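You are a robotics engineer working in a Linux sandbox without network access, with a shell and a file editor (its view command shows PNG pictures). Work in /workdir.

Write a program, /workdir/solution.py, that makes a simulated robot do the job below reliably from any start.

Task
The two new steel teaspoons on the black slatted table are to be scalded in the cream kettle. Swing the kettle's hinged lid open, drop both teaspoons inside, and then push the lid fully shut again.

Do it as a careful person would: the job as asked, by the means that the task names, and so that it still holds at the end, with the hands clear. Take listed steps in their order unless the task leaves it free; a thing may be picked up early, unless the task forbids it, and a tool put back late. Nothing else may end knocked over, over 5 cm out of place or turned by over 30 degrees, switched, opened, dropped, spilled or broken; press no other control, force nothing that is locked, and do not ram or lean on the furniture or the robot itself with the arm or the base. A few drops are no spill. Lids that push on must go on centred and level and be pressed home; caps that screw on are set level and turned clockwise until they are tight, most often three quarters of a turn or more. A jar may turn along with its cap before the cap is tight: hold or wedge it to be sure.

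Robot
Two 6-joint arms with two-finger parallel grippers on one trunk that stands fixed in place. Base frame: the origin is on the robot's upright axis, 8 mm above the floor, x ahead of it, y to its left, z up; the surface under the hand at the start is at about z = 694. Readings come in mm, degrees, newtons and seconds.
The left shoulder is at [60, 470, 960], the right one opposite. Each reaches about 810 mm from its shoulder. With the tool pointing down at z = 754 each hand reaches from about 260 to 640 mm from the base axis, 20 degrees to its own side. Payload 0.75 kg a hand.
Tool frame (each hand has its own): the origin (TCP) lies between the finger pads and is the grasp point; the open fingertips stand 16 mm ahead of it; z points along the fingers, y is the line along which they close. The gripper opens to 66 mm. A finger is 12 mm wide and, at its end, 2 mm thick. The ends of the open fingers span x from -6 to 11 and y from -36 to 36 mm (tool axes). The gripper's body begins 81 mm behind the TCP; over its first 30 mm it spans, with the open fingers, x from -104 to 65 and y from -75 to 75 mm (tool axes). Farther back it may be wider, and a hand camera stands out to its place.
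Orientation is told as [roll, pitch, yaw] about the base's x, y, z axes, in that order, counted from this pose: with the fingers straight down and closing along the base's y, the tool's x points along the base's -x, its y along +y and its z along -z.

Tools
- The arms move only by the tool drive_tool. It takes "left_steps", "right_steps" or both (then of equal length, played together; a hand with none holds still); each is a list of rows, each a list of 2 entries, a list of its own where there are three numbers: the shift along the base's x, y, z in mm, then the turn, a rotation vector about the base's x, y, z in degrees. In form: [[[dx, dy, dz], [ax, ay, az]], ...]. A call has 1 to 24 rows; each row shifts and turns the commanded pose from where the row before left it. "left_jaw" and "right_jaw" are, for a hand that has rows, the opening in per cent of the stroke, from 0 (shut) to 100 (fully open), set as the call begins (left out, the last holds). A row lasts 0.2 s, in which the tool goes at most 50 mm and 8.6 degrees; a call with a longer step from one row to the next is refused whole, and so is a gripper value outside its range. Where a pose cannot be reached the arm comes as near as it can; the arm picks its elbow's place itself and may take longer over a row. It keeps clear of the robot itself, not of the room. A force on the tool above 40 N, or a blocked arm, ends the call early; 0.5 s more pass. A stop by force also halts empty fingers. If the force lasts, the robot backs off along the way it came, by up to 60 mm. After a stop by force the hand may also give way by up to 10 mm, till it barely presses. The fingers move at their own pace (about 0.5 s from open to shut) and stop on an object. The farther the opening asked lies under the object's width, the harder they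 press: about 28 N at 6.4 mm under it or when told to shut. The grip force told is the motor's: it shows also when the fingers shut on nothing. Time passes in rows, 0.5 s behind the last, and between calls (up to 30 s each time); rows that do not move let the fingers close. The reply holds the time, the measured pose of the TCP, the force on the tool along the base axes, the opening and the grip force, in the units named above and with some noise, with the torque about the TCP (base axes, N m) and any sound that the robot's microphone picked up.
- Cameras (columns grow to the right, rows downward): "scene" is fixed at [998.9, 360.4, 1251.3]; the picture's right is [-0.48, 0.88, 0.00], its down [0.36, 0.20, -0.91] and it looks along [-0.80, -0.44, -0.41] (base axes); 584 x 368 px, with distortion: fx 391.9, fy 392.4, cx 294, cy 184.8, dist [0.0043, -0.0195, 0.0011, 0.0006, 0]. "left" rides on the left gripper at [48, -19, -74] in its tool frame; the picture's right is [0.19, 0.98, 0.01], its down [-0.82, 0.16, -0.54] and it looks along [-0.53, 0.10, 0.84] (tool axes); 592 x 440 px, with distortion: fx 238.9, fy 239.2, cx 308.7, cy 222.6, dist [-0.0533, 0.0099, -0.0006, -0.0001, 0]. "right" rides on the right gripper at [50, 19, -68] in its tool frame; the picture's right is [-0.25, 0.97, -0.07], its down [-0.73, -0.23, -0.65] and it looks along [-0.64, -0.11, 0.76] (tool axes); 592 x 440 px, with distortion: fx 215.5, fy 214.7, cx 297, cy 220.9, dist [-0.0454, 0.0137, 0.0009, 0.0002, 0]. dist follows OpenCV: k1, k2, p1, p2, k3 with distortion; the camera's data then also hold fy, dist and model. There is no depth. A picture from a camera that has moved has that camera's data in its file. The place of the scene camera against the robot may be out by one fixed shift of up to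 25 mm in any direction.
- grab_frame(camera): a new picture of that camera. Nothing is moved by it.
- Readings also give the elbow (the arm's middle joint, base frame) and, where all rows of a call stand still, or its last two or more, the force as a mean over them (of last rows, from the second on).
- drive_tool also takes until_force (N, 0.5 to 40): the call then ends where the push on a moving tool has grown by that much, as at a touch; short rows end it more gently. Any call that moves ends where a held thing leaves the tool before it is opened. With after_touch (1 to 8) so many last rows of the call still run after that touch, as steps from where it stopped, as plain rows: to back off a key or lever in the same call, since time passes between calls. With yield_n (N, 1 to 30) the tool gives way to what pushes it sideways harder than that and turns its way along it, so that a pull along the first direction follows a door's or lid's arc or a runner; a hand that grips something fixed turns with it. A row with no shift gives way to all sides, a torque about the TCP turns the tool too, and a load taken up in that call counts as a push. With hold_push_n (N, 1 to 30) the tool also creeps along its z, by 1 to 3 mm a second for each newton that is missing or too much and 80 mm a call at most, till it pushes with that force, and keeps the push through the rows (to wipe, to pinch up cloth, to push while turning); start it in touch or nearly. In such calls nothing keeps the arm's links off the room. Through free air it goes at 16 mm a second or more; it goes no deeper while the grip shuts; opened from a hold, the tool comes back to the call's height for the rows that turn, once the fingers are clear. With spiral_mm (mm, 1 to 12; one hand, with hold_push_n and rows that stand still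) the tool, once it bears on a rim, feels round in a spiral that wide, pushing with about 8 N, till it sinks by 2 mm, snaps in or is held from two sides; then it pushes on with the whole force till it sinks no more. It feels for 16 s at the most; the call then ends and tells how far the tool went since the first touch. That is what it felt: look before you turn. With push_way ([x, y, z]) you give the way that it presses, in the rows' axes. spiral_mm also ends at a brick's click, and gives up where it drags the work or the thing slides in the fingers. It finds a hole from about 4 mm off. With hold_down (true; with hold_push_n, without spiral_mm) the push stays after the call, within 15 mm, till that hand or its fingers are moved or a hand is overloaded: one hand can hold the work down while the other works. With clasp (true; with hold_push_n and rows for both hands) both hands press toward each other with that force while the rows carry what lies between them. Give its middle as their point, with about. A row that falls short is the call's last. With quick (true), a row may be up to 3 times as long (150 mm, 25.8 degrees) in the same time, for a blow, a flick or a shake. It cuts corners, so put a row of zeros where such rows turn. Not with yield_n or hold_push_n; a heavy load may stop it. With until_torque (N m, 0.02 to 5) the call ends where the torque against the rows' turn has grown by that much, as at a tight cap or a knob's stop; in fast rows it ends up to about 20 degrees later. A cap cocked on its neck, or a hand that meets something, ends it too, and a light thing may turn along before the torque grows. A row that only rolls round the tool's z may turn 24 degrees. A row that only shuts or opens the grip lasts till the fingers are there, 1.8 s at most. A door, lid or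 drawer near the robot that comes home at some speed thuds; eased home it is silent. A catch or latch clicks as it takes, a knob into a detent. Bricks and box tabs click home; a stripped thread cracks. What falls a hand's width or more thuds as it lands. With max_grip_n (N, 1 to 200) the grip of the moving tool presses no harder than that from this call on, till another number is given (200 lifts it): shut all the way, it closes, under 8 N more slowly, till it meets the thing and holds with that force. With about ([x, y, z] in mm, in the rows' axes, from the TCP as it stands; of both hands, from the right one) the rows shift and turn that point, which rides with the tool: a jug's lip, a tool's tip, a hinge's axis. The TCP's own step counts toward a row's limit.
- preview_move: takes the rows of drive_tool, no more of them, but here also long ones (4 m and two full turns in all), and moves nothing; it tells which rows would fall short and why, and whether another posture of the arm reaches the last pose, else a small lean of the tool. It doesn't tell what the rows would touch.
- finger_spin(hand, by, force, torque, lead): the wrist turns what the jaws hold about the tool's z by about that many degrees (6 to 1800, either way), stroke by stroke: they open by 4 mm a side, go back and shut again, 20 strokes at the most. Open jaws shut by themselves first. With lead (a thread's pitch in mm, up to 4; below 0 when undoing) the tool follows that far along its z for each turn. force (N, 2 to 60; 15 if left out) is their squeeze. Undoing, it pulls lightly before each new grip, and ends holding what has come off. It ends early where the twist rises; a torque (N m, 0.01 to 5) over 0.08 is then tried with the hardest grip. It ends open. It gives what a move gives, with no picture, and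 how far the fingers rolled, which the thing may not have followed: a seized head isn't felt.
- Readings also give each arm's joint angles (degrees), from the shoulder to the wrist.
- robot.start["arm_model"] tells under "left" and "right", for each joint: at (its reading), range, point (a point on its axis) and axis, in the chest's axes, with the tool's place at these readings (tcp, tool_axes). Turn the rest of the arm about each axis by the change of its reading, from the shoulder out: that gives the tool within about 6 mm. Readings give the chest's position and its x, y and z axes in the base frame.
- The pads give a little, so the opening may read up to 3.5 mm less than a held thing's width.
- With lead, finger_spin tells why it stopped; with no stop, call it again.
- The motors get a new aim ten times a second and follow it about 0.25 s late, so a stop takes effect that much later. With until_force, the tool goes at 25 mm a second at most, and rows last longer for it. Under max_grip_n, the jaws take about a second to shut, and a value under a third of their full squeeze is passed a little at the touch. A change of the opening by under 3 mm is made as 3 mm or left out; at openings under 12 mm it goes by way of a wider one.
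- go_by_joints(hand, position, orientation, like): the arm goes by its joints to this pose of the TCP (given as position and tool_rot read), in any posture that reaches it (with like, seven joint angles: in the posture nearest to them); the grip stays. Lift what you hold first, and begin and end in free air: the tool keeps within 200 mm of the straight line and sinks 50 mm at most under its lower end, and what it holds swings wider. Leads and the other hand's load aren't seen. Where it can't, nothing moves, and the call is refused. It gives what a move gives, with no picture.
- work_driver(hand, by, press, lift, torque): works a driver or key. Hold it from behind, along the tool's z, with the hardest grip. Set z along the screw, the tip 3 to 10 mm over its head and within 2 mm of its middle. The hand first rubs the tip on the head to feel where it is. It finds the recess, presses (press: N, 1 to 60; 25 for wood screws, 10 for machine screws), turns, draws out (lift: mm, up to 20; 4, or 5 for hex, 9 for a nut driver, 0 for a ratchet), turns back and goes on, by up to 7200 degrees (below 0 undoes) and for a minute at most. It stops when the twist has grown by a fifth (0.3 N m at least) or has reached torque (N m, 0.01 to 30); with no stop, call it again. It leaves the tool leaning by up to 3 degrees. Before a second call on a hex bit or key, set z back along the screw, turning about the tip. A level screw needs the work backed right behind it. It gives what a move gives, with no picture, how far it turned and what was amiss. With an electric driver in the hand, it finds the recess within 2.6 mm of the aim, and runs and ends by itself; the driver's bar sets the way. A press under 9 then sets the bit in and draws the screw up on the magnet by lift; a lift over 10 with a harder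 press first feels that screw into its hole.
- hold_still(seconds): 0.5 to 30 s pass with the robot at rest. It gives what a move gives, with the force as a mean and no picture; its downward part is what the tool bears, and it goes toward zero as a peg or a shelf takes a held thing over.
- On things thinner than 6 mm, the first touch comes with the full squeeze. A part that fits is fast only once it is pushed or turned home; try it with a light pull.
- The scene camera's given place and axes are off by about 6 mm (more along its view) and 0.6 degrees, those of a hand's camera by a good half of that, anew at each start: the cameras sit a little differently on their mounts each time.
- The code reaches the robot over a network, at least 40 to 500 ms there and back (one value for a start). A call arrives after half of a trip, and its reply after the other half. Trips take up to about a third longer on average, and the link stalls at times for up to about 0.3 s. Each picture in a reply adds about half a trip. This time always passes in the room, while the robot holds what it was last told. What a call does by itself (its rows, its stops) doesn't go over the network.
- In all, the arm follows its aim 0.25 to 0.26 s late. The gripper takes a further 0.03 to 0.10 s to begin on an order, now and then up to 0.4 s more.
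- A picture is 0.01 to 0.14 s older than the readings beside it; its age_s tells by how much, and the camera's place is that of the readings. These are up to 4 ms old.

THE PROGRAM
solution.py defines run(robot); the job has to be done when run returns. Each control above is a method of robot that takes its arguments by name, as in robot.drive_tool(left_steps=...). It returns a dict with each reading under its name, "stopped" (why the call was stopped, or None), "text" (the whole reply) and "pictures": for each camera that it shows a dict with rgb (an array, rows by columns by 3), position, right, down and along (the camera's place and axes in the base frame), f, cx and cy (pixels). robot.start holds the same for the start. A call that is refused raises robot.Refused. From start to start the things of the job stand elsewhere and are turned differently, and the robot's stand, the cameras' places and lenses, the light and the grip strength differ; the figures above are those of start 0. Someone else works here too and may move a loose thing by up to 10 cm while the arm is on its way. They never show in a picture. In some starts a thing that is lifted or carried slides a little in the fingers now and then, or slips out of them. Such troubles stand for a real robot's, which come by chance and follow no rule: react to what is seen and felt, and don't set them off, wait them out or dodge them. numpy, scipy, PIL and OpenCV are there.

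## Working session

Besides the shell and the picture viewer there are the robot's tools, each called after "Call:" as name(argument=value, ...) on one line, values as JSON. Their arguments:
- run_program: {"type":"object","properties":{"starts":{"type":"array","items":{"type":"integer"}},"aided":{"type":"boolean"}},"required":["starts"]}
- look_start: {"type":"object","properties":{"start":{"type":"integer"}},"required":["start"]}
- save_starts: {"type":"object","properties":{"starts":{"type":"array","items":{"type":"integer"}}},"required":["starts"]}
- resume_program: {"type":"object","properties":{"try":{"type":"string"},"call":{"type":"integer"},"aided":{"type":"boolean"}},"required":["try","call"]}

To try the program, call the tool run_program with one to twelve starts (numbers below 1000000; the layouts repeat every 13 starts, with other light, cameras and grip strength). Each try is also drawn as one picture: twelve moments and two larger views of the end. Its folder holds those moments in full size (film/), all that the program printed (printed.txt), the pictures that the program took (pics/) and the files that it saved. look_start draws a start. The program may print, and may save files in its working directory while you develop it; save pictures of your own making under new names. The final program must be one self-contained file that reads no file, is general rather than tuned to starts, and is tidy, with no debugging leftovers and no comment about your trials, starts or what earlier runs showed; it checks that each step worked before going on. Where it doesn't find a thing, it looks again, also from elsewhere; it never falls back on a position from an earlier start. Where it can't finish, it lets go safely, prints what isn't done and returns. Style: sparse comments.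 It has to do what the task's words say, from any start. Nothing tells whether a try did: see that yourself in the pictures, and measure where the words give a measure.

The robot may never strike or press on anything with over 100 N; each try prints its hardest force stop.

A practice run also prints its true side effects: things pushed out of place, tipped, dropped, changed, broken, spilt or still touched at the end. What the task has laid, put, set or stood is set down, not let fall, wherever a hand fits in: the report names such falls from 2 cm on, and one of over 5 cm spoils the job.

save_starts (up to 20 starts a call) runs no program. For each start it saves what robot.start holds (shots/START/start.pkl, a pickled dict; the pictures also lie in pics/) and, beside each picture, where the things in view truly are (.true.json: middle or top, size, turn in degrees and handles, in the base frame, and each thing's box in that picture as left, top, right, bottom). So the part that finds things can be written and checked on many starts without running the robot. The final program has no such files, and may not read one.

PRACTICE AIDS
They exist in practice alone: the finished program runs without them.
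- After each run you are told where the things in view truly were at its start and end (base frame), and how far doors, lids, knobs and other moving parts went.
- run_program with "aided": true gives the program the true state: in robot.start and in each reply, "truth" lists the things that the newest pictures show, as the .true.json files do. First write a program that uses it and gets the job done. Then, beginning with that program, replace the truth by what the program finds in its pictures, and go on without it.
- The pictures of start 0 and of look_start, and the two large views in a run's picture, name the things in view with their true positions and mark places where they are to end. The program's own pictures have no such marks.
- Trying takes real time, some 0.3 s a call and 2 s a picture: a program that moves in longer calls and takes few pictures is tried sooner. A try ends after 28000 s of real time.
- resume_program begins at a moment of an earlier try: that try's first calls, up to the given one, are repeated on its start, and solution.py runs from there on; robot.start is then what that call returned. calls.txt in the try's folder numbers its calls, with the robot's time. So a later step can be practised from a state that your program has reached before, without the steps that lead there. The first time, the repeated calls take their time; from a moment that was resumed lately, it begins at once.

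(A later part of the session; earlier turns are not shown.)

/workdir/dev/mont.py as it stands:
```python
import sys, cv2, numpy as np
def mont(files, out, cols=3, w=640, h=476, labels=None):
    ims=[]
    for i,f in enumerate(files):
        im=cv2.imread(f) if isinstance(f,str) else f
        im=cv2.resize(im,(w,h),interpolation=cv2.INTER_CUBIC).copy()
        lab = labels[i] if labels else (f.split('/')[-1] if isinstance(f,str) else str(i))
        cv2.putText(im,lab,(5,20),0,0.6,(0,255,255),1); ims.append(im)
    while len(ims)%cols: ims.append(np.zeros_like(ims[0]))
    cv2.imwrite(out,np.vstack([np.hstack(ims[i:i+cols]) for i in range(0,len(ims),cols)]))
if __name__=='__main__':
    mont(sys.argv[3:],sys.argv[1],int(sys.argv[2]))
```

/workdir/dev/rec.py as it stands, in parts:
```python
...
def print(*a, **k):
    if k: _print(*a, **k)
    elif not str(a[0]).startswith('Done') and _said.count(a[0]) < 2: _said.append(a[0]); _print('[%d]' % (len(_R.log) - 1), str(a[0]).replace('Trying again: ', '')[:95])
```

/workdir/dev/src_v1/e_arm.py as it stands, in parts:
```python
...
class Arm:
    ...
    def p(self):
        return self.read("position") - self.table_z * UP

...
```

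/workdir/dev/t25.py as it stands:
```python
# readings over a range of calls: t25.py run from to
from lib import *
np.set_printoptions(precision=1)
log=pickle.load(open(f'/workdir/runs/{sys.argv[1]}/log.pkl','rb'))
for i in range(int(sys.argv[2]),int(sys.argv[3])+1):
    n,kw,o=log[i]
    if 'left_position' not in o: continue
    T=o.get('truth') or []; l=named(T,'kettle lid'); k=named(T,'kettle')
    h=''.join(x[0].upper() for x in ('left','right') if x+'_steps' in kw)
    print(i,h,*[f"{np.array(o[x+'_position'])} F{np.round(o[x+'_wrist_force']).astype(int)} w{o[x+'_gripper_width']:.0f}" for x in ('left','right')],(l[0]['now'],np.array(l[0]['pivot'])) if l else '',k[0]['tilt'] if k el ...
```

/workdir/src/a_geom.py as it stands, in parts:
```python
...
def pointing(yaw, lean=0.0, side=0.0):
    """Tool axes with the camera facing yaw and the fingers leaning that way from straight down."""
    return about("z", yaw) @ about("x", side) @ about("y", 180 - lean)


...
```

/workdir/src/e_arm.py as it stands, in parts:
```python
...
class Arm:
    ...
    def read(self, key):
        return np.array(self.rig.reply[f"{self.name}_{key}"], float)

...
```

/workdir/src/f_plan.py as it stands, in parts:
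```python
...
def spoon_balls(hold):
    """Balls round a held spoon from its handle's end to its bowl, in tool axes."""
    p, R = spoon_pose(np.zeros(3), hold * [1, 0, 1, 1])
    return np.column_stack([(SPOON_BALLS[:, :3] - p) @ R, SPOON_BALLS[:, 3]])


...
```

```bash
cd /workdir; cat src/c_kettle.py src/d_spoon.py; cat dev/dbg.py dev/rec.py; dev/mk.sh dev/dbg.py
```

```text
# The kettle, in its own axes: x from its middle toward the handle

HINGE = np.array([60.4, 0.0, 199.0])
KNOB = np.array([-14.1, 0.0, 222.0])
RIM = 197.0
CHANCE = 0.12
LID_OPEN = 82.0
# The angles at which the lid can rest.
LID_DOWN, LID_UP = (0.0,), (LID_OPEN, 79.0, 76.0)


class Kettle:
    def __init__(self, x, y, yaw, lid=0.0):
        self.p, self.yaw, self.lid = np.array([x, y, 0.0]), yaw, lid
        self.R, self.open = about("z", yaw), bool(lid > 60)

    def apart(self, other):
        """How far it stands from another place, a turn counting as at its wall."""
        return max(length(self.p - other.p), 1.4 * abs(wrap(self.yaw - other.yaw)))

    def with_lid(self, angle):
        return Kettle(*self.p[:2], self.yaw, angle)

    def toward(self, other, share):
        return Kettle(*(self.p + share * (other.p - self.p))[:2], self.yaw + share * wrap(other.yaw - self.yaw), self.lid)

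    def lid_axes(self, angle):
        return self.R @ about("y", angle)

    def on_lid(self, point, angle):
        return self.p + self.R @ HINGE + self.lid_axes(angle) @ (point - HINGE)

    def from_body(self, points):
        q = (points - self.p) @ self.R
        radius, z = length(q[..., :2]), q[..., 2]
        wall = from_segment(np.stack([radius, z], -1), [78, 0], [55, RIM - 3]) - 4
        switch = heading(-62.0)
        return np.minimum.reduce([
            np.where((radius < 70) & (z < 80), -1, wall),
            from_segment(q, [-60, 0, 180], [-70, 0, 184]) - 15,
            from_segment(q, [66, 0, 178], [112, 0, 174]) - 13,
            from_segment(q, [118, 0, 170], [125, 0, 45]) - 14,
            from_segment(q, 80 * switch + 22 * UP, 108 * switch + 22 * UP) - 18])

    def from_lid(self, points, angle):
        q = ((points - self.p) @ self.R - HINGE) @ about("y", angle) + HINGE
        beside = np.maximum(np.maximum(length(q[..., :2]) - 53, -40 - q[..., 0]), 0)
        return np.minimum(np.hypot(beside, q[..., 2] - 203) - 7, length(q - KNOB) - 11)

    def distance(self, points):
        return np.minimum(self.from_body(points), self.from_lid(points, self.lid))

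    def hide_in(self, view):
        circle = heading(np.arange(0, 360, 15))
        parts = [np.vstack([84 * circle, 64 * circle + 203 * UP, [-88, 0, RIM]]) @ self.R.T + self.p,
                 np.array([self.on_lid(point, self.lid) for point in [*(62 * circle + 200 * UP), KNOB]])]
        for part in parts:
            uv = view.project(part[(part - view.p) @ view.R[:, 2] > 20])
            if len(uv) > 2:
                cv2.fillConvexPoly(view.clear, cv2.convexHull(uv.astype(np.int32)), 0)
        view.fields.clear()


def top_outline(lid):
    """The spout, the hinge and the lid with its knob at that angle, and the mouth where the lid is off it."""
    def ring(radius, angles, middle):
        return heading(angles) * np.reshape(radius, (-1, 1)) + middle

    a = np.linspace(-38, 38, 25)
    outer, inner = np.exp(-(a / 14.6) ** 2), np.exp(-(a / 16.7) ** 2)
    fixed = [ring(57.3 + 26.4 * outer, 180 + a, np.outer(199 - 5.4 * outer, UP)), ring(56.9 + 19.7 * inner, 180 + a, RIM * UP),
             np.linspace([58.1, -13, 198], [58.1, 13, 198], 6)]
    if lid > 20:
        fixed.append(ring(57.3, np.linspace(-138, 138, 50), RIM * UP))
    moving = [ring(58.4, np.linspace(-138, 138, 50), [-1.4, 0, 199.8]), ring(10.3, np.linspace(0, 360, 25), KNOB + 2 * UP),
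              np.linspace([-44.3, -33, 200.4], [-44.3, 33, 200.4], 14)]
    return segments(fixed + [(line - HINGE) @ about("y", -lid) + HINGE for line in moving])


def body_support(view, places, blur):
    to_camera = view.p[:2] - places[:, :2]
    slope = (58.5 - 78.8) / 180
    half = np.degrees(np.arccos(np.clip((78.8 + slope * view.p[2]) / length(to_camera).mean(), -1, 0.99)))
    arc = heading(np.linspace(-half, half, 18))
    foot, top = 78.8 * arc + 17.3 * UP, 58.5 * arc + RIM * UP
    facing = np.column_stack([places[:, :2], bearing(to_camera), places[:, 3]])
    lines = segments([foot, top, np.linspace(foot[0], top[0], 15), np.linspace(foot[-1], top[-1], 15)])
    return view.support(*(placed(points, facing) for points in lines), blur, CHANCE) * min(1, half / 70) ** 2


def handle_support(view, places, blur):
    lines = segments([np.linspace([66, 0, 178.7], [102, 0, 178.7], 8), np.linspace([120.6, 0, 150], [124.5, 0, 75], 9)])
    starts, ends = (placed(points, places) for points in lines)
    sight = view.p - starts
    beside = 9.6 * unit(np.cross(ends - starts, sight))
    to_axis = places[:, None, :2] - starts[..., :2]
    share = np.clip((to_axis * sight[..., :2]).sum(-1) / length(sight[..., :2]) ** 2, 0, 1)[..., None]
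    hidden = (length(share * sight[..., :2] - to_axis) < 65) & ((starts + 0.5 * share * sight)[..., 2] < RIM)
    return np.hstack([~hidden * view.support(starts + side, ends + side, blur, CHANCE) for side in (beside, -beside)])


def kettle_score(view, places, lid, blur):
    top = view.support(*(placed(points, places) for points in top_outline(lid)), blur, CHANCE)
    return np.hstack([top, body_support(view, places, blur), handle_support(view, places, blur)]).sum(1) / 230


def find_kettle(view, middle, reach, yaws, lid_states, trust=0.0):
    """The best fit of the kettle's outline: its score, its x, y, yaw and height, and the lid's angle."""
    def surprise(rows):
        return ((rows - [*middle[:2], np.mean(yaws), 0]) / [80, 80, 50, 70]) ** 2 @ [trust, trust, trust, 1]

    def refined(place, lid, blur, step):
        place, score = climb(lambda rows: kettle_score(view, rows, lid, blur) - surprise(rows), place, step, 3)
        return score, place, lid

    wide = view.blur_for(3.0, [*middle[:2], RIM])
    spots = grid(middle[0] + span(reach[0], 4), middle[1] + span(reach[1], 4), [0], [0])
    rim = segments([57.5 * heading(np.linspace(0, 360, 61)) + 199 * UP])
    roundness = in_batches(lambda rows: body_support(view, rows, wide).sum(1)
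                           + view.support(*(placed(points, rows) for points in rim), wide).sum(1), spots)
    tries = (spots[np.argsort(-roundness)[:80], None] + grid([0], [0], yaws, [0])).reshape(-1, 4)
    fits = []
    for lids in lid_states:
        places = tries[np.argsort(-in_batches(lambda rows: kettle_score(view, rows, lids[0], wide), tries))]
        for _ in range(5):
            fits += [refined(refined(places[0], lid, wide, 2.0)[1], lid, 0.6, 1.0) for lid in lids]
            places = places[np.maximum(length(places[:, :2] - places[0, :2]), np.abs(wrap(places[:, 2] - places[0, 2]))) > 12]
            if not len(places):
                break
    return best_first(fits)[0]


# A teaspoon, in its own axes: x from its middle toward the bowl. Its place is x, y and yaw.

BOWL = np.array([48.8, 0.0, 8.4])
# Half width and height above the table along the handle.
SPOON_HANDLE = np.array([[-68, -55, -35, -15, 5, 15, 25], [4.4, 4.4, 4, 3, 2.3, 2.3, 3.2], [2.6, 4.7, 8.2, 12, 13, 13.5, 10]])
SPOON_BALLS = np.array([[-63, 0, 3, 7], [-40, 0, 7, 6], [-15, 0, 11, 6], [10, 0, 12, 6], [38, 0, 6, 14], [58, 0, 6, 13]])


def spoon_outline():
    """The bowl's rim and the handle's two edges, all anticlockwise."""
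    oval = heading(np.linspace(-160, 160, 36))
    bowl = oval * [22.3, 14.6, 0] * (1 - oval[:, :1] * [0, 0.15, 0]) + BOWL
    x = np.linspace(24, -69, 22)
    edge = np.stack([x, *(np.interp(x, SPOON_HANDLE[0], row) for row in SPOON_HANDLE[1:])], 1)
    return bowl, edge, edge[::-1] * [1, -1, 1]


def spoon_score(view, places, blur):
    """Is there an edge with something bright inside it all round the outline? The weakest stretches count most."""
    starts, ends = segments(spoon_outline())
    outward = unit(np.cross(ends - starts, UP))
    inside = view.project(placed(starts - np.where(starts[:, :1] > 26, 5, 2) * outward, places))
    outside = view.project(placed(starts + 6 * outward, places))
    gleam = np.clip(sample(view.log, inside) - sample(view.log, outside), -0.15, 0.3) * sample(view.clear, outside)
    evidence = view.support(placed(starts, places), placed(ends, places), blur) + gleam
    return np.average(np.sort(evidence.reshape(-1, 11, 7).mean(2)), 1, 0.8 ** np.arange(11))


def steel_bonus(view, place):
    """Steel is brighter than the slats and glints in the bowl; a gap between slats runs on past the handle's end."""
    def level(points, share):
        return np.percentile(sample(view.log, view.project(placed(np.vstack(points), place))), share)

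    bowl, left, right = spoon_outline()
    inside, outside = ([BOWL + (bowl - BOWL) * scale for scale in scales] for scales in ((0.2, 0.45, 0.7, 0.9), (1.35, 1.6)))
    bright = [level(inside, 35) - level(outside, 65),
              level([left * [1, y, 1] for y in (-0.5, 0, 0.5)], 30) - level([left + [0, 7, 0], right - [0, 7, 0]], 65)]
    beyond = segments([np.linspace([-76, y, 2], [-130, y, 0], 12) for y in (-3.5, 3.5)])
    runs_on = view.support(*(placed(points, place + grid([0], [0], span(2, 0.5))) for points in beyond), 1.0).mean(1).max()
    return np.clip(bright, -0.2, 0.4) @ [0.3, 0.15] + 0.45 * min(level(inside, 95) - level(inside, 40), 0.6) - 0.35 * max(runs_on, 0)


def bright_ovals(view, middle, reach, count):
    """Spots on the table that could be a spoon's bowl."""
    cell = 2.0
    xs, ys = middle[0] + span(reach[0] + 32, cell), middle[1] + span(reach[1] + 32, cell)
    table = grid(xs, ys, BOWL[2:]).reshape(len(xs), len(ys), 3)
    clear = cv2.erode(view.sees(table).astype(np.float32), np.ones((5, 5)))
    if not clear.any():
        return []
    flat = sample(view.log, view.project(table))
    ground = cv2.medianBlur((flat * 45).astype(np.uint8), 41) / np.float32(45)
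    layers = blurred(np.dstack([edge_field(flat, clear), clear * np.clip(3 * (flat - ground), 0, 1)]), 0.8)
    best = 0
    for yaw in range(0, 360, 24):
        rim = ((spoon_outline()[0] - BOWL) @ about("z", yaw))[:, :2] / cell + 16
        shape = cv2.fillPoly(np.zeros((33, 33), np.uint8), [(16 * rim).astype(np.int32)], 255, cv2.LINE_AA, 4) / np.float32(255)
        pattern = np.dstack([edge_field(shape, np.ones_like(shape)), shape - blurred(shape, 3)])
        best = np.maximum(best, cv2.matchTemplate(layers, pattern, cv2.TM_CCORR))
    peaks = (best == cv2.dilate(best, np.ones((9, 9)))) & (best > 1)
    return table[16:-16, 16:-16][peaks][np.argsort(-best[peaks])[:count]]


def overlap(a, b):
    apart = length(placed(SPOON_BALLS[:, :3], a)[0, :, None] - placed(SPOON_BALLS[:, :3], b)[0])
    return apart[-2:, -2:].min() < 15 or (apart.min(1) < 15).sum() >= 4


def find_spoons(view, middle, reach):
    """Scores and places of what looks like a teaspoon, best first."""
    yaws, rough = np.arange(-180, 180, 2.0), []
    for spot in bright_ovals(view, middle, reach, 60):
        places = np.column_stack([(spot - BOWL[0] * heading(yaws))[:, :2], yaws])
        scores = spoon_score(view, places, view.blur_for(2.0, spot))
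        peaks = (scores > np.roll(scores, 1)) & (scores > np.roll(scores, -1))
        rough += best_first(zip(scores[peaks], places[peaks]))[:3]
    fits, found = [], []
    for _, place in best_first(rough)[:36]:
        blur = view.blur_for(2.0, [*place[:2], 0])
        place, _ = climb(lambda rows: spoon_score(view, rows, blur), place, 2.0, 2)
        place, score = climb(lambda rows: spoon_score(view, rows, 0.6) - (rows[:, 3] / 25) ** 2, np.r_[place, 0], 1.0, 3)
        fits.append((score + steel_bonus(view, place[:3]), place[:3]))
    for score, place in best_first(fits):
        if not any(overlap(place, other) for _, other in found):
            found.append((score, place))
    return found


def pale_things(view, middle, reach):
    """Points of the table that something broad and pale covers."""
    xs, ys = middle[0] + span(reach[0], 3), middle[1] + span(reach[1], 3)
    table = grid(xs, ys, [15]).reshape(len(xs), len(ys), 3)
    flat, seen = sample(view.log, view.project(table)), view.sees(table)
    pale = seen & (flat > np.median(flat[seen]) + 0.8)
    return table[::3, ::3][cv2.morphologyEx(pale.astype(np.uint8), cv2.MORPH_OPEN, np.ones((5, 5)))[::3, ::3] > 0]


def same_spoon(a, b):
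    return length(a[:2] - b[:2]) < 30 and abs(wrap(a[2] - b[2])) < 15


def agreed(sightings):
    """Places from several views, weighted by how clearly and how often they showed."""
    ranked = []
    for place in (place for found in sightings for _, place in found):
        if not any(same_spoon(place, other) for _, other in ranked):
            weight = sum(max([score - 0.5 for score, other in found if same_spoon(place, other)], default=0) for found in sightings)
            ranked.append((weight, place))
    return best_first(ranked)

np.set_printoptions(suppress=True, linewidth=220, precision=1)
_trace = open('trace.txt', 'w')
def _say(*a): print('[%d]' % (len(_R.log) - 1), *a, file=_trace, flush=True)
def _truth(name):
    o = _R.log[-1][2]
    return [t for t in o.get('truth') or [] if t['name'] == name]
def _s(x):
    if isinstance(x, Arm): return x.name
    if isinstance(x, Kettle): return 'K%s' % np.array([*x.p[:2], x.yaw, x.lid])
    if callable(x) or isinstance(x, (Rig, View)): return ''
    if isinstance(x, (tuple, list)): return '(' + ' '.join(_s(y) for y in x) + ')'
    if isinstance(x, float): return '%.2f' % x
    if isinstance(x, np.ndarray) and x.ndim > 1: return 'z%s' % (x[:, 2] * 10) if x.shape == (3, 3) else '..'
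    return str(x)
def _wrap(cls, n, after=None):
    f = getattr(cls, n)
    def g(*a, **k):
        if not after: _say('>', n, *[_s(x) for x in a])
        r = f(*a, **k)
        if after: _say('  ', n, *[_s(x) for x in a[:1]], after(r, *a))
        return r
    setattr(cls, n, g)
for _n in 'slide_kettle open_lid reach_knob swing pick lay_down deliver shut_lid put_kettle_back stand_back'.split():
    if hasattr(Job, _n): _wrap(Job, _n)
_wrap(Job, 'survey', lambda r, j, *a: _s(j.spoons))
_wrap(Job, 'unlatch', lambda r, j, a, *x: 'F %s' % a.read('wrist_force'))
_wrap(Job, 'pinch', lambda r, j, a, *x: a.opening)
_wrap(Arm, 'press', lambda r, a, *x: '%s F %s strained %.0f tip %s' % (r, a.read('wrist_force'), a.strained, a.p + a.R @ FINGERTIP))
_wrap(Arm, 'settle', lambda r, a, p, *x: 'off %s F %s w %.1f' % (a.p - p, a.read('wrist_force'), a.opening))
_views = []
_fk, _fs = find_kettle, find_spoons
def _keep(kind, view, *a):
    _views.append((kind, len(_R.log) - 1, view.p.copy(), view.R.copy(), np.packbits(view.clear > 0), a))
def find_kettle(view, *a):
    r = _fk(view, *a); t = _truth('kettle lid'); e = ''; _keep('kettle', view, *a)
    if t:
        yaw = bearing(np.array(t[0]['axis'])) - 90; c = np.array(t[0]['pivot']) - HINGE[0] * heading(yaw)
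        e = 'err %s %.1f true lid %.1f' % (r[1][:2] - c[:2], wrap(r[1][2] - yaw), t[0]['now']) + ''.join(' TILT %s' % k['tilt'] for k in _truth('kettle') if k['tilt'])
    _say('    kettle', _R.log[-1][1].get('camera'), _s(r), e)
    return r
def find_spoons(view, *a):
    r = _fs(view, *a); _keep('spoons', view, *a)
    _say('    spoons', _R.log[-1][1].get('camera'), _s(r[:4]), [(t['centre'][:2], t['yaw']) for t in _truth('teaspoon')])
    return r
_run0 = run
def run(robot):
    import pickle
    try: _run0(robot)
    finally: pickle.dump(_views, open('views.pkl', 'wb'))


_run = run
class _Rec:
    def __init__(s, r):
        s._r = r; s.start = r.start; s.Refused = r.Refused; s.log = [('start', {}, r.start)]
    def __getattr__(s, n):
        f = getattr(s._r, n)
        def g(**kw):
            o = f(**kw); s.log.append((n, kw, o))
            return o
        return g
def run(robot):
    import pickle
    global _R
    _R = _Rec(robot)
    try: _run(_R)
    finally: pickle.dump(_R.log, open('log.pkl', 'wb'))

_print = print; _said = []
def print(*a, **k):
    if k: _print(*a, **k)
    elif not str(a[0]).startswith('Done') and _said.count(a[0]) < 2: _said.append(a[0]); _print('[%d]' % (len(_R.log) - 1), str(a[0]).replace('Trying again: ', '')[:95])
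```

Call:
run_program(starts=[0,2,4,10], aided=true)

```text
start 0: the program ran to its end; ended at 447 s after 200 calls; force stops 0; side effects: none; picture: runs/017_start0/film.png
truly, at the start (base frame, mm): kettle lid middle [456.0, -113.0, 893.0], turned to -0.0 degrees (shut 0.0, open 82.0); teaspoon middle [457.0, 121.0, 701.0], turned 3.0 degrees; kettle middle [441.0, -90.0, 792.0], turned 123.0 degrees; teaspoon middle [329.0, 269.0, 701.0], turned 35.0 degrees; kettle switch middle [509.0, -17.0, 716.0], turned to -0.0 degrees (shut 0.0, open 14.0)
truly, at the end (base frame, mm): kettle lid middle [494.0, -127.0, 893.0], turned to -0.0 degrees (shut 0.0, open 82.0); kettle middle [482.0, -101.0, 792.0], turned 116.0 degrees; teaspoon middle [276.0, 227.0, 701.0], turned -30.0 degrees; paper cup middle [473.0, -597.0, 750.0], turned -87.0 degrees
truly, parts that move: kettle lid turns from 0 (shut) to 82 (open) degrees: -0 at the start, -0 to 82 on the way, -0 at the end; kettle switch turns from 0 (shut) to 14 (open) degrees: -0 at the start, -0 to -0 on the way, 0 at the end
[20] the kettle has moved
[150] stopped in row 6 (left hand): the held thing left the tool

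start 2: the program ran to its end; ended at 432 s after 204 calls; force stops 0; side effects: none; picture: runs/017_start2/film.png
truly, at the start (base frame, mm): kettle lid middle [501.0, -285.0, 902.0], turned to -0.0 degrees (shut 0.0, open 82.0); teaspoon middle [417.0, -25.0, 710.0], turned 49.0 degrees; kettle middle [509.0, -258.0, 801.0], turned 75.0 degrees; teaspoon middle [413.0, 162.0, 710.0], turned -50.0 degrees
truly, at the end (base frame, mm): kettle lid middle [497.0, -277.0, 902.0], turned to -0.0 degrees (shut 0.0, open 82.0); kettle middle [507.0, -251.0, 801.0], turned 71.0 degrees; paper cup middle [408.0, -734.0, 759.0], turned -71.0 degrees
truly, parts that move: kettle lid turns from 0 (shut) to 82 (open) degrees: -0 at the start, -0 to 82 on the way, -0 at the end; kettle switch turns from 0 (shut) to 14 (open) degrees: -0 at the start, -0 to -0 on the way, 0 at the end

start 4: the program ran to its end; ended at 387 s after 186 calls; force stops 0; side effects: none; picture: runs/017_start4/film.png
truly, at the start (base frame, mm): kettle lid middle [496.0, -257.0, 895.0], turned to -0.0 degrees (shut 0.0, open 82.0); teaspoon middle [365.0, 91.0, 704.0], turned -18.0 degrees; kettle middle [493.0, -229.0, 794.0], turned 97.0 degrees; teaspoon middle [452.0, 241.0, 704.0], turned 119.0 degrees; kettle switch middle [586.0, -193.0, 719.0], turned to -0.0 degrees (shut 0.0, open 14.0)
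truly, at the end (base frame, mm): kettle lid middle [488.0, -258.0, 895.0], turned to -0.0 degrees (shut 0.0, open 82.0); kettle middle [487.0, -230.0, 794.0], turned 94.0 degrees; paper cup middle [391.0, -663.0, 753.0], turned -108.0 degrees; burnt milk pan middle [592.0, -596.0, 746.0], turned -45.0 degrees
truly, parts that move: kettle lid turns from 0 (shut) to 82 (open) degrees: -0 at the start, -0 to 82 on the way, -0 at the end; kettle switch turns from 0 (shut) to 14 (open) degrees: -0 at the start, -0 to -0 on the way, 0 at the end

start 10: the program ran to its end; ended at 435 s after 191 calls; force stops 0; side effects: teaspoon on the floor; picture: runs/017_start10/film.png
truly, at the start (base frame, mm): kettle lid middle [450.0, -201.0, 891.0], turned to -0.0 degrees (shut 0.0, open 82.0); teaspoon middle [370.0, 98.0, 699.0], turned 104.0 degrees; kettle middle [454.0, -174.0, 790.0], turned 82.0 degrees; teaspoon middle [421.0, 276.0, 699.0], turned -101.0 degrees; kettle switch middle [553.0, -163.0, 714.0], turned to -0.0 degrees (shut 0.0, open 14.0)
truly, at the end (base frame, mm): kettle lid middle [511.0, -184.0, 891.0], turned to -0.0 degrees (shut 0.0, open 82.0); kettle middle [516.0, -156.0, 790.0], turned 82.0 degrees; paper cup middle [471.0, -645.0, 748.0], turned -94.0 degrees
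truly, parts that move: kettle lid turns from 0 (shut) to 82 (open) degrees: -0 at the start, -0 to 82 on the way, -0 at the end; kettle switch turns from 0 (shut) to 14 (open) degrees: -0 at the start, -0 to -0 on the way, 0 at the end
[19] the kettle has moved
```

```bash
cd /workdir/dev; cat tr.sh f.sh; ./tr.sh 017_start0 130 200 260
```

```text
#!/bin/bash
# tr.sh run from to
awk -v a=${2:-0} -v b=${3:-9999} '{n=substr($1,2,length($1)-2)+0; k=$1 $2; if(n>=a&&n<=b&&!($2=="kettle"&&k==last))print; last=k}' /workdir/runs/$1/trace.txt | tr -s ' ' | cut -c1-${4:-130}
#!/bin/bash
cd /workdir/dev; python t25.py $@ | sed 's/array//; s/[][(),]//g; s/\. / /g; s/F /F/g' | tr -s ' '; echo
[132] settle left off [ 0.3 -0.3 -0.8] F [ 0.5 1.1 -2. ] w 5.8
[137] kettle scene (0.13 [460.9 -78.3 80.2 -0.5] 0.00) err [-2.2 -2.9] 0.7 true lid 81.9
[138] spoons scene ((0.73 [287.3 228.7 -37. ]) (0.32 [ 478.7 -463.3 152.5]) (0.32 [ 472.9 -365.6 -161.2]) (0.32 [ 402.4 16.8 -161.5])) [([288.0, 230.0], -34.0)]
[142] spoons left ((0.69 [288.7 236.9 -31.2]) (0.44 [588.5 103.6 8. ]) (0.42 [ 690.7 187.6 -168.8]) (0.41 [526.8 99. 10. ])) [([288.0, 230.0], -34.0)]
[142] survey ([288.7 236.9 -31.2])
[144] spoons left ((0.89 [288.3 231.9 -31. ]) (0.49 [511. 266.2 180.8]) (0.47 [ 407.7 248.8 -168. ]) (0.43 [330. 195.5 149.2])) [([288.0, 230.0], -34.0)]
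[144] > pick left [ 0. 0. -10. 0.] [288.3 231.9 -31. ]
[147] settle left off [-0.9 0.7 0.6] F [-7.7 8.1 7.1] w 27.9
[148] settle left off [-0.2 -0.7 -0.9] F [-6.3 7.3 6.8] w 27.9
[150] > stand_back 
[152] kettle scene (0.13 [461.1 -78.3 80.2 -0.2] 0.00) err [-1.9 -2.9] 0.7 true lid 81.9
[153] spoons scene ((0.50 [352.3 196.3 176.2]) (0.34 [ 478.1 -462.3 153. ]) (0.33 [ 405.9 18.1 -160.8]) (0.32 [ 471.6 -366.6 -161. ])) [([276.0, 227.0], -30.0)]
[156] spoons left ((0.60 [573.5 -10.4 10.2]) (0.50 [589.4 98.5 5.5]) (0.47 [ 518.5 146.1 -173.2]) (0.47 [711.5 57.5 181. ])) [([276.0, 227.0], -30.0)]
[156] survey ()
[156] > shut_lid 
[158] kettle scene (0.13 [461.6 -77.8 80.2 0. ] 0.00) err [-1.4 -2.4] 0.7 true lid 81.9
[158] > reach_knob left [ 30. -50. -10.]
[161] kettle scene (0.22 [461.4 -78. 79.8 1. ] 82.00) err [-1.7 -2.6] 0.2 true lid 81.9
[162] kettle left (0.09 [464.6 -74.5 78.8 -0.5] 82.00) err [1.6 0.9] -0.8 true lid 81.9
[163] settle left off [-0.2 0.6 -2.8] F [-15.7 8.8 4.6] w 45.1
[164] kettle scene (0.20 [462.6 -77.3 79.8 1.8] 82.00) err [-0.4 -1.9] 0.2 true lid 81.9
[165] kettle left (0.09 [464.6 -74. 79.2 -0.5] 82.00) err [1.6 1.4] -0.3 true lid 81.9
[167] settle left off [-0.1 0.1 0.3] F [-8. 6.5 3.5] w 45.1
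[168] pinch 21.2
[168] > swing left [ 30. -50. -10.] 82.00 4
[178] press left True F [-4.8 7. 13.5] strained -12 tip [466.7 -96.1 208.3]
[182] kettle scene (0.20 [462.9 -77.5 79.2 0.2] 0.00) err [-0.6 -1.2] 0.2 true lid -0.0
[182] > stand_back 
[183] kettle scene (0.20 [462.6 -77.8 79.2 0. ] 0.00) err [-0.9 -1.5] 0.2 true lid -0.0
[183] > put_kettle_back 
[183] > slide_kettle K[ 510.8 -120.2 123. 0. ]
[187] kettle scene (0.20 [462.6 -77.8 79.2 0. ] 0.00) err [-0.9 -1.5] 0.2 true lid -0.0
[188] kettle left (0.16 [465.1 -74. 80.2 1.5] 0.00) err [1.6 2.3] 1.2 true lid -0.0
[189] settle left off [-0.2 -0.9 0.2] F [-14.7 12.5 2.9] w 51.7
[190] kettle scene (0.18 [463.1 -77.5 79. 0. ] 0.00) err [-0.4 -1.2] -0.0 true lid -0.0
[191] kettle left (0.11 [464.4 -75.5 80. 0.5] 0.00) err [0.9 0.8] 1.0 true lid -0.0
[194] settle left off [-0.6 1. -0.1] F [-3.6 1.6 2.9] w 51.7
[195] pinch 23.6
[200] kettle scene (0.12 [ 500.8 -125. 118.8 4.5] 0.00) err [5.2 3.3] 2.7 true lid -0.0
[200] > stand_back 
```

```bash
cd /workdir/dev; ./tr.sh 017_start10 85 160 240
```

```text
[91] kettle scene (0.17 [ 445.5 -100.4 75.8 0.2] 0.00) err [ 0.1 -2.4] -2.2 true lid 81.9
[92] kettle scene (0.22 [ 442.2 -101.2 75. -1.5] 0.00) err [-3.1 -3.1] -2.9 true lid 81.9
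[96] spoons left ((1.06 [369.6 96.3 103.5]) (0.59 [ 493.1 164.4 -177.5]) (0.48 [ 582.2 214.3 -179.2]) (0.48 [ 499. 217.6 -177. ])) [([370.0, 98.0], 104.0), ([421.0, 276.0], -101.0)]
[96] > pick left [180. 0. 5. 0.] [369.6 96.3 103.5]
[99] settle left off [-1.4 0.1 -1.4] F [-9.2 10.5 6.2] w 27.9
[100] settle left off [-1.3 0.1 0.9] F [-6.5 7.1 9.6] w 27.6
[102] > deliver left
[105] kettle scene (0.26 [ 442.2 -100.9 75.8 -1. ] 82.00) err [-3.1 -2.9] -2.2 true lid 81.9
[107] settle left off [ 0.7 0.5 -1.6] F [ 5. -13.4 -0.7] w 5.7
[110] settle left off [ 0.4 0.6 -0.3] F [-7.1 20.7 4.4] w 5.7
[115] kettle scene (0.22 [ 442.5 -101.2 75.2 -1.2] 0.00) err [-2.9 -3.1] -2.7 true lid 82.0
[118] spoons left ((1.03 [ 421.9 277.3 -102. ]) (0.63 [494.8 220. -10.2]) (0.41 [508.8 225.9 -0.2]) (0.38 [488.5 235.1 141. ])) [([592.0, 325.0], 81.0), ([421.0, 276.0], -101.0)]
[118] > pick left [180. 0. 0. 0.] [ 421.9 277.3 -102. ]
[122] settle left off [ 1.2 -0.4 -0.1] F [-6.5 3.7 5. ] w 27.6
[123] settle left off [ 0.6 -1.3 0.7] F [-7.8 4.8 5.7] w 27.6
[125] > deliver left
[128] kettle scene (0.27 [ 441.5 -101.2 76. -1.2] 82.00) err [-3.9 -3.1] -1.9 true lid 82.0
[131] settle left off [ 0.3 -0.2 -2.9] F [ 0.6 -0.4 -3.4] w 5.7
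[132] settle left off [-1. 2.5 -0.8] F [-0.9 4.2 4.4] w 5.7
[137] kettle scene (0.22 [ 442.2 -101.4 75.2 -1.5] 0.00) err [-3.1 -3.4] -2.7 true lid 82.0
[138] spoons scene ((0.52 [ 281.2 -4. -167.8]) (0.49 [167.6 -35.9 35.2]) (0.33 [ 463.6 -399.2 -174.5]) (0.32 [ 465.3 -340.3 -169.8])) [([592.0, 325.0], 81.0), ([447.0, -107.0], -158.0)]
[141] spoons left ((0.74 [629.4 -4.3 2.2]) (0.73 [565.2 -27.8 -38. ]) (0.64 [ 497.8 107.7 -178. ]) (0.63 [ 591.8 158.5 -182. ])) [([592.0, 325.0], 81.0)]
[141] survey ()
[141] > shut_lid 
[143] kettle scene (0.22 [ 442.5 -101.2 75.2 -1.2] 0.00) err [-2.9 -3.1] -2.7 true lid 82.0
[143] > reach_knob left [ 30. -60. -10.]
[146] kettle scene (0.28 [ 441.7 -101.2 76. -1. ] 82.00) err [-3.6 -3.1] -1.9 true lid 82.0
[147] kettle left (0.08 [445.7 -99.2 78.5 3.5] 79.00) err [ 0.4 -1.1] 0.6 true lid 82.0
[149] settle left off [ 0.5 -2.5 -1.1] F [ 0.3 1.5 -6.9] w 44.7
[150] kettle scene (0.22 [444.5 -99.7 76.5 0.8] 79.00) err [-0.9 -1.6] -1.4 true lid 82.0
[151] kettle left (0.11 [442.2 -98.7 75.2 1.2] 82.00) err [-3.1 -0.6] -2.7 true lid 82.0
[154] settle left off [-0.1 0.3 -0.3] F [ 7.8 -4.7 0.9] w 44.7
[155] pinch 21.3
[155] > swing left [ 30. -60. -10.] 82.00 4
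```

```bash
cd /workdir/dev; cat t25.py; cat t22.py; ./f.sh 017_start10 99 116; ./tr.sh 017_start0 90 137 200; ./f.sh 017_start0 144 152
```

```text
# readings over a range of calls: t25.py run from to
from lib import *
np.set_printoptions(precision=1)
log=pickle.load(open(f'/workdir/runs/{sys.argv[1]}/log.pkl','rb'))
for i in range(int(sys.argv[2]),int(sys.argv[3])+1):
    n,kw,o=log[i]
    if 'left_position' not in o: continue
    T=o.get('truth') or []; l=named(T,'kettle lid'); k=named(T,'kettle')
    h=''.join(x[0].upper() for x in ('left','right') if x+'_steps' in kw)
    print(i,h,*[f"{np.array(o[x+'_position'])} F{np.round(o[x+'_wrist_force']).astype(int)} w{o[x+'_gripper_width']:.0f}" for x in ('left','right')],(l[0]['now'],np.array(l[0]['pivot'])) if l else '',k[0]['tilt'] if k else '',o.get('heard',''),(o['stopped'] or '')[:20])
from lib import *
ims=[];L=[]
for a in sys.argv[2:]:
    run,ids=a.split(':'); ids=list(map(int,ids.split(',')))
    for v in kept(run):
        if v.i in ids and v.name not in L:
            im=show(v); im[cv2.Canny((v.clear*255).astype(np.uint8),50,100)>0]=(0,0,255); ims.append(im); L.append(v.name)
mont(ims,'m1.png',int(sys.argv[1]),592,440,L)
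99 L 372.2 79.8 726.6 F-9 10 6 w28 335.7 -538.8 1123.1 F13 0 6 w0 81.9 458 -39 891 0 
100 L 372.3 79.8 710.9 F-6 7 10 w28 335.7 -538.8 1123.1 F12 0 7 w0 81.9 458 -39 891 0 
101 L 374.9 79.9 711.1 F-8 10 10 w6 335.6 -538.8 1123.2 F12 0 6 w0 81.9 458 -39 891 0 
102 L 369.2 82.2 770.2 F5 -4 -9 w6 335.6 -538.8 1123.2 F12 0 6 w0 81.9 458 -39 891 0 
103 L 184.1 -184.5 1020.1 F0 11 0 w6 335.6 -538.8 1123.1 F13 1 7 w0 81.9 458 -39 891 0 
104 L 415.9 -113.9 972.8 F-3 10 4 w6 335.6 -538.8 1123.1 F13 0 6 w0 81.9 458 -39 891 0 
106 L 417.5 -106 969.3 F 5 -14 0 w6 335.6 -538.8 1123.1 F12 0 6 w0 81.9 458 -39 891 0 
107 L 413.4 -106.1 966.8 F 5 -13 -1 w6 335.6 -538.8 1123.1 F11 1 5 w0 81.9 458 -39 891 0 
108 L 411 -103.7 920.5 F1 1 4 w6 335.6 -538.8 1123.1 F12 1 4 w0 81.9 458 -39 891 0 
109 L 411.7 -104.2 919.4 F-6 21 4 w6 335.6 -538.8 1123.1 F13 0 5 w0 81.9 458 -39 891 0 
110 L 413.1 -106 923.1 F-7 21 4 w6 335.6 -538.8 1123.1 F12 0 6 w0 81.9 458 -39 891 0 
111 L 413.1 -106 922.9 F-8 19 4 w28 335.6 -538.8 1123.1 F12 1 6 w0 81.9 458 -39 891 0 
112 L 414.5 -106.5 956.3 F1 -2 -8 w28 335.6 -538.8 1123.1 F12 0 6 w0 81.9 458 -39 891 0 
113 L 510.9 390 1136.8 F15 -7 6 w28 335.6 -538.8 1123.1 F13 0 5 w0 82.0 458 -39 891 0 thud thud thud 
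114 L 332.6 537.9 1138.8 F12 0 6 w28 335.6 -538.8 1123.1 F12 0 5 w0 82.0 458 -39 891 0 
116 L 331.2 537.6 1138.4 F12 0 10 w66 335.6 -538.8 1123.1 F12 -1 6 w0 82.0 458 -39 891 0 

[90] kettle scene (0.11 [463.6 -76.5 80. 1.5] 0.00) err [ 0.6 -1.1] 0.4 true lid 81.9
[91] kettle scene (0.13 [462.4 -77. 80. 0.8] 0.00) err [-0.7 -1.6] 0.4 true lid 81.9
[94] spoons left ((1.19 [457.8 122.4 2.5]) (0.50 [ 448.6 140.4 -172.8]) (0.45 [ 400. 288. -147.]) (0.41 [ 432.7 190.2 -167.8])) [([457.0, 121.0], 3.0), ([329.0, 269.0], 35.0)]
[94] > pick left [ 0. -10. 10. 0.] [457.8 122.4 2.5]
[97] settle left off [ 1.2 0.8 -0.8] F [-10. 11.2 6.5] w 28.1
[98] settle left off [-0.6 1. -0.8] F [-10.4 11.7 7. ] w 28.1
[100] > deliver left
[103] kettle scene (0.20 [461.4 -77.3 79.2 1. ] 82.00) err [-1.7 -1.9] -0.3 true lid 81.9
[105] settle left off [0. 0.7 0.9] F [ 9.2 -28.1 -4.4] w 6.0
[108] settle left off [ 0.2 -0.5 -2.6] F [-4.3 9.6 -3.8] w 6.0
[113] kettle scene (0.13 [461.6 -77.8 80.2 0. ] 0.00) err [-1.4 -2.4] 0.7 true lid 81.9
[116] spoons left ((0.96 [329.1 269.8 34.5]) (0.44 [ 270.3 291.5 -170. ]) (0.36 [ 392.3 411.8 -160.5]) (0.32 [ 373.6 301.3 -158.2])) [([329.0, 269.0], 35.0)]
[116] > pick left [ 0. 0. -5. 0.] [329.1 269.8 34.5]
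[119] settle left off [ 0.3 -0.5 -2.2] F [-6.3 2.9 6.3] w 27.9
[120] settle left off [ 0.9 0.7 -0.3] F [-8.3 5.3 7.6] w 27.9
[122] > deliver left
[125] kettle scene (0.20 [461.4 -76.8 79. 1.2] 82.00) err [-1.7 -1.4] -0.6 true lid 81.9
[128] settle left off [-0.3 -0.6 0.8] F [ 9.7 -27.4 -4.8] w 5.8
[132] settle left off [ 0.3 -0.3 -0.8] F [ 0.5 1.1 -2. ] w 5.8
[137] kettle scene (0.13 [460.9 -78.3 80.2 -0.5] 0.00) err [-2.2 -2.9] 0.7 true lid 81.9
145 L 273.2 249.2 792 F 9 -10 -6 w28 334.4 -541.9 1126.1 F10 -1 4 w0 81.9 474 -16 893 0 
146 L 279.9 237.5 756.6 F-6 7 6 w28 334.4 -541.9 1126.1 F9 0 4 w0 81.9 474 -16 893 0 
147 L 279.9 237.2 734.1 F-8 8 7 w28 334.4 -541.9 1126.1 F9 0 4 w0 81.9 474 -16 893 0 
148 L 280.6 235.8 714.6 F-6 7 7 w28 334.3 -541.9 1126.1 F9 1 4 w0 81.9 474 -16 893 0 
149 L 280.2 235.4 714.6 F-7 6 7 w6 334.3 -541.9 1126.1 F10 1 4 w0 81.9 474 -16 893 0 
150 L 279.5 237.5 757.2 F3 -3 0 w0 334.3 -541.9 1126.1 F2 0 1 w0 81.9 474 -16 893 0 stopped in row 6 le
151 L 335.3 535.6 1118.6 F2 -1 -6 w0 334.4 -541.9 1126.1 F1 -1 1 w0 81.9 474 -16 893 0 
```

View /workdir/runs/017_start10/film.png

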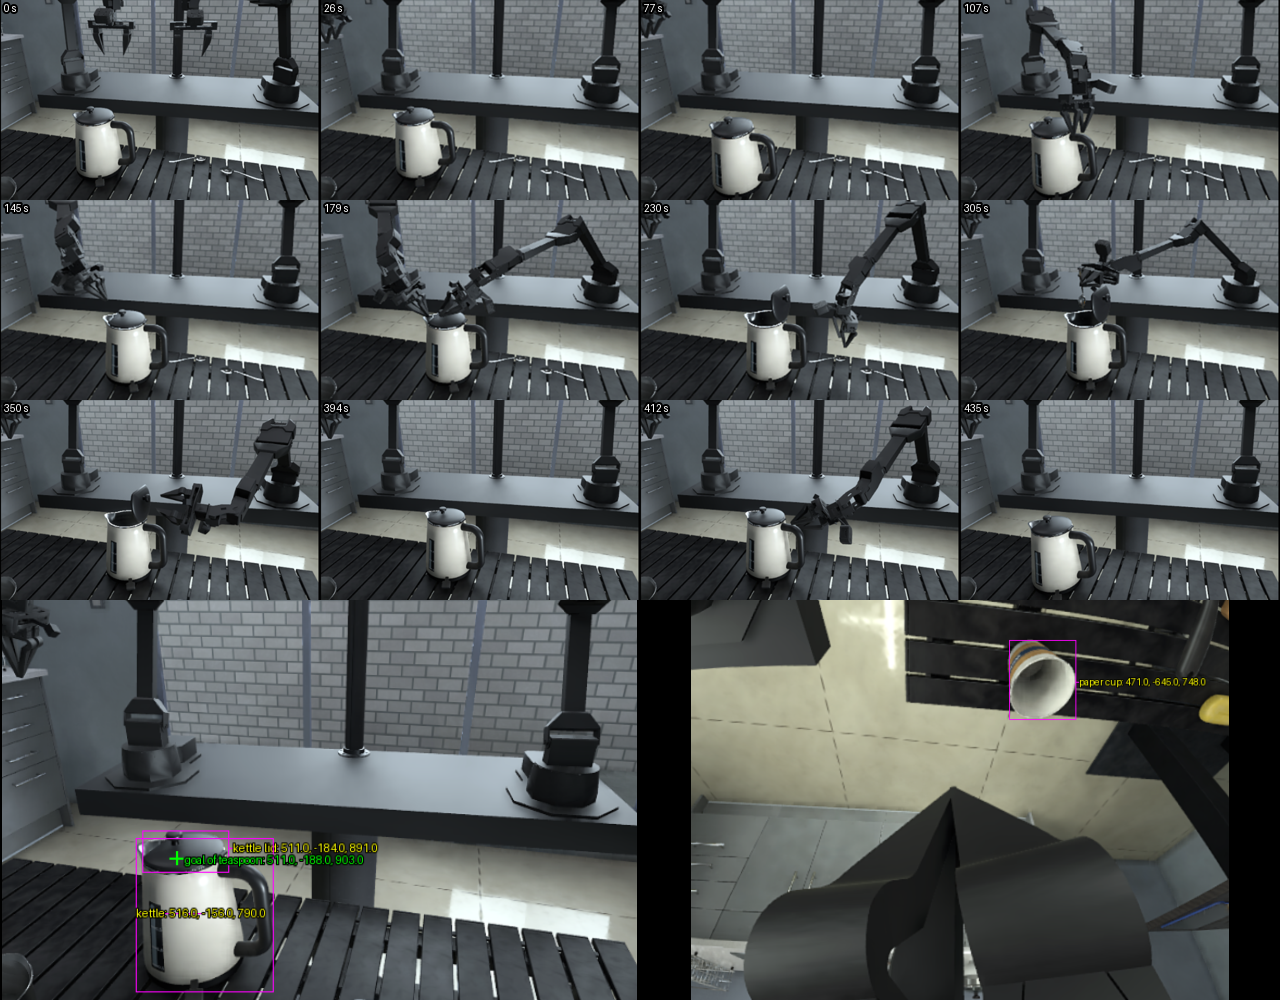

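```bash
cd /workdir/dev; cat lib.py | head -60; cat > t39.py <<'E'
# spoon releases over the kettle: bowl up or down, and what was heard after
from lib import *
import glob,re
for d in sorted(glob.glob('/workdir/runs/'+sys.argv[1])):
    try: log=pickle.load(open(d+'/log.pkl','rb')); tr=open(d+'/trace.txt').read()
    except Exception: continue
    picks=[(int(m[1]),m[2],float(m[3])) for m in re.finditer(r'\[(\d+)\] > pick +(\w+) \[ *([-\d.]+)',tr)]
    for i,(n,kw,o) in enumerate(log):
        for h in('left','right'):
            if h+'_jaw' in kw and kw[h+'_jaw']>20 and i>0:
                prev=[x for x in log[:i] if h+'_gripper_width' in x[2]][-1][2]
                if 2<prev[h+'_gripper_width']<10 and o[h+'_position'][2]>850:
                    R=Rotation.from_euler('xyz',o[h+'_tool_rot'],degrees=True).as_matrix()@pointing(0)
                    flip=[p for p in picks if p[0]<i][-1][2]
                    print(d[-12:],i,h,'flip',flip,'bowl z %.2f'%(R[2,0]*(1 if flip else -1)*np.sign(-spoon_balls(np.zeros(4))[-1,0])),'y z %.2f'%R[2,1],'z z %.2f'%R[2,2],[x[2].get('heard') for x in log[i:i+4]])
E
python t39.py '01[2-7]*'
```

```text
import glob, pickle, json, sys, os
sys.path.insert(0,'/workdir/dev')
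from mont import mont
exec(''.join(open(f).read() for f in sorted(glob.glob('/workdir/src/*.py'))))
np.set_printoptions(suppress=True,linewidth=220,precision=2)
def tool_R(rpy): return Rotation.from_euler('xyz', rpy, degrees=True).as_matrix() @ pointing(0)
def named(T, n): return [t for t in T if t['name'] == n]
def start(s):
    d = pickle.load(open(f'/workdir/shots/{s}/start.pkl', 'rb')); T = {}
    for c in ['scene', 'left', 'right']:
        for t in json.load(open(f'/workdir/shots/{s}/pics/000_{c}.true.json'))['things']: T[(t['name'], tuple(t['centre']))] = t
    d['truth'] = list(T.values()); return d
def frames(run):
    log=pickle.load(open(f'/workdir/runs/{run}/log.pkl','rb')); last=None; out=[]; shift={}
    for i,(n,kw,o) in enumerate(log):
        if 'left_position' in o: last=o
        if n=='grab_frame':
            h=kw['camera']; f=dict(i=i,cam=h,pic=o['pictures'][h],st=last,truth=o.get('truth'),truth0=log[0][2].get('truth'),run=run,cal=False)
            if h!='scene':
                f['p'],f['R'],f['w']=np.array(last[h+'_position']),tool_R(last[h+'_tool_rot']),last[h+'_gripper_width']
                if h not in shift:
                    if f['w']>60: shift[h]=View(f['pic']).finger_shift(f['p'],f['R'],f['w'])[0]
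                    continue
                f['shift']=shift[h]
            out.append(f)
    return out
_Y={}
def slatyaw(run):
    if run not in _Y:
        v=View(pickle.load(open(f'/workdir/runs/{run}/log.pkl','rb'))[0][2]['pictures']['scene']); v.level(v.p.copy(),717,50); _Y[run]=v.slat_yaw
    return _Y[run]
def view(f,z=702,doubt=35):
    v=View(f['pic'])
    if f['cam']=='scene': ok=v.level(v.p.copy(),z+15,50)
    else:
        v.p=v.p-f['R']@f['shift']; v.hide_fingers(f['p'],f['R'],f['w']); ok=v.level(f['p'],z,doubt,slatyaw(f['run']))
    return v if ok else None
def show(v,scale=1,g=.6):
    im=(255*(v.rgb/255.)**g).astype(np.uint8)[:,:,::-1].copy()
    return cv2.resize(im,None,fx=scale,fy=scale,interpolation=cv2.INTER_CUBIC)
def dots(im,v,P,scale=1,col=(0,0,255),r=12):
    for u in (v.project(np.asarray(P,float).reshape(-1,3))+.5)*scale-.5:
        if np.abs(u).max()<5000: cv2.circle(im,(int(u[0]*16),int(u[1]*16)),r,col,-1,cv2.LINE_AA,4)

def tkettle(T):
    l=named(T,'kettle lid')
    if not l: return None
    l=l[0]; return np.array([l['centre'][0],l['centre'][1],bearing(np.array(l['axis']))-90])
def loadviews(n='views5.pkl'):
    V=[]
    for d in pickle.load(open(n,'rb')):
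        v=View.__new__(View); v.__dict__=d; V.append(v)
    return V

def kept(run):
    """Views as the program used them."""
    log=pickle.load(open(f'/workdir/runs/{run}/log.pkl','rb')); out=[]
    for kind,i,p,R,clear,a in pickle.load(open(f'/workdir/runs/{run}/views.pkl','rb')):
        if log[i][0]!='grab_frame': continue
        cam=log[i][1]['camera']; v=View(log[i][2]['pictures'][cam]); v.p,v.R=p,R
s/012_start3 75 left flip 0.0 bowl z -0.98 y z 0.02 z z -0.20 ['thud', None, None, None]
s/012_start3 98 left flip 0.0 bowl z -0.98 y z 0.02 z z -0.20 ['thud', None, None, None]
s/014_start0 151 right flip 0.0 bowl z 0.86 y z 0.03 z z -0.51 ['thud', None, None, None]
s/014_start0 199 right flip 180.0 bowl z -0.99 y z 0.03 z z -0.15 ['thud', None, None, None]
/015_start11 188 left flip 0.0 bowl z -0.99 y z 0.02 z z -0.17 ['thud', None, None, None]
/015_start11 217 right flip 0.0 bowl z 0.94 y z 0.00 z z -0.33 [None, None, None, None]
s/015_start4 275 right flip 0.0 bowl z 0.86 y z -0.05 z z -0.51 [None, None, None, None]
/016_start10 113 left flip 0.0 bowl z 0.95 y z 0.01 z z -0.32 ['thud', None]
/016_start11 135 left flip 0.0 bowl z 0.99 y z -0.03 z z -0.17 [None, None, None, None]
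s/017_start0 109 left flip 0.0 bowl z -0.98 y z 0.00 z z -0.19 ['thud', None, None, None]
s/017_start0 133 left flip 0.0 bowl z 0.98 y z -0.00 z z -0.19 [None, None, 'thud', None]
/017_start10 111 left flip 180.0 bowl z 0.99 y z 0.00 z z -0.17 [None, None, 'thud, thud, thud', None]
/017_start10 133 left flip 180.0 bowl z -1.00 y z -0.01 z z 0.00 ['thud', None, None, None]
s/017_start2 120 left flip 180.0 bowl z -0.98 y z 0.03 z z -0.21 ['thud', None, None, None]
s/017_start2 145 right flip 0.0 bowl z -0.98 y z 0.03 z z -0.21 ['thud', None, None, None]
s/017_start4 111 left flip 0.0 bowl z 0.98 y z -0.01 z z -0.20 ['thud', None, None, None]
s/017_start4 137 left flip 0.0 bowl z 0.98 y z -0.00 z z -0.20 ['thud', None, None, None]
```

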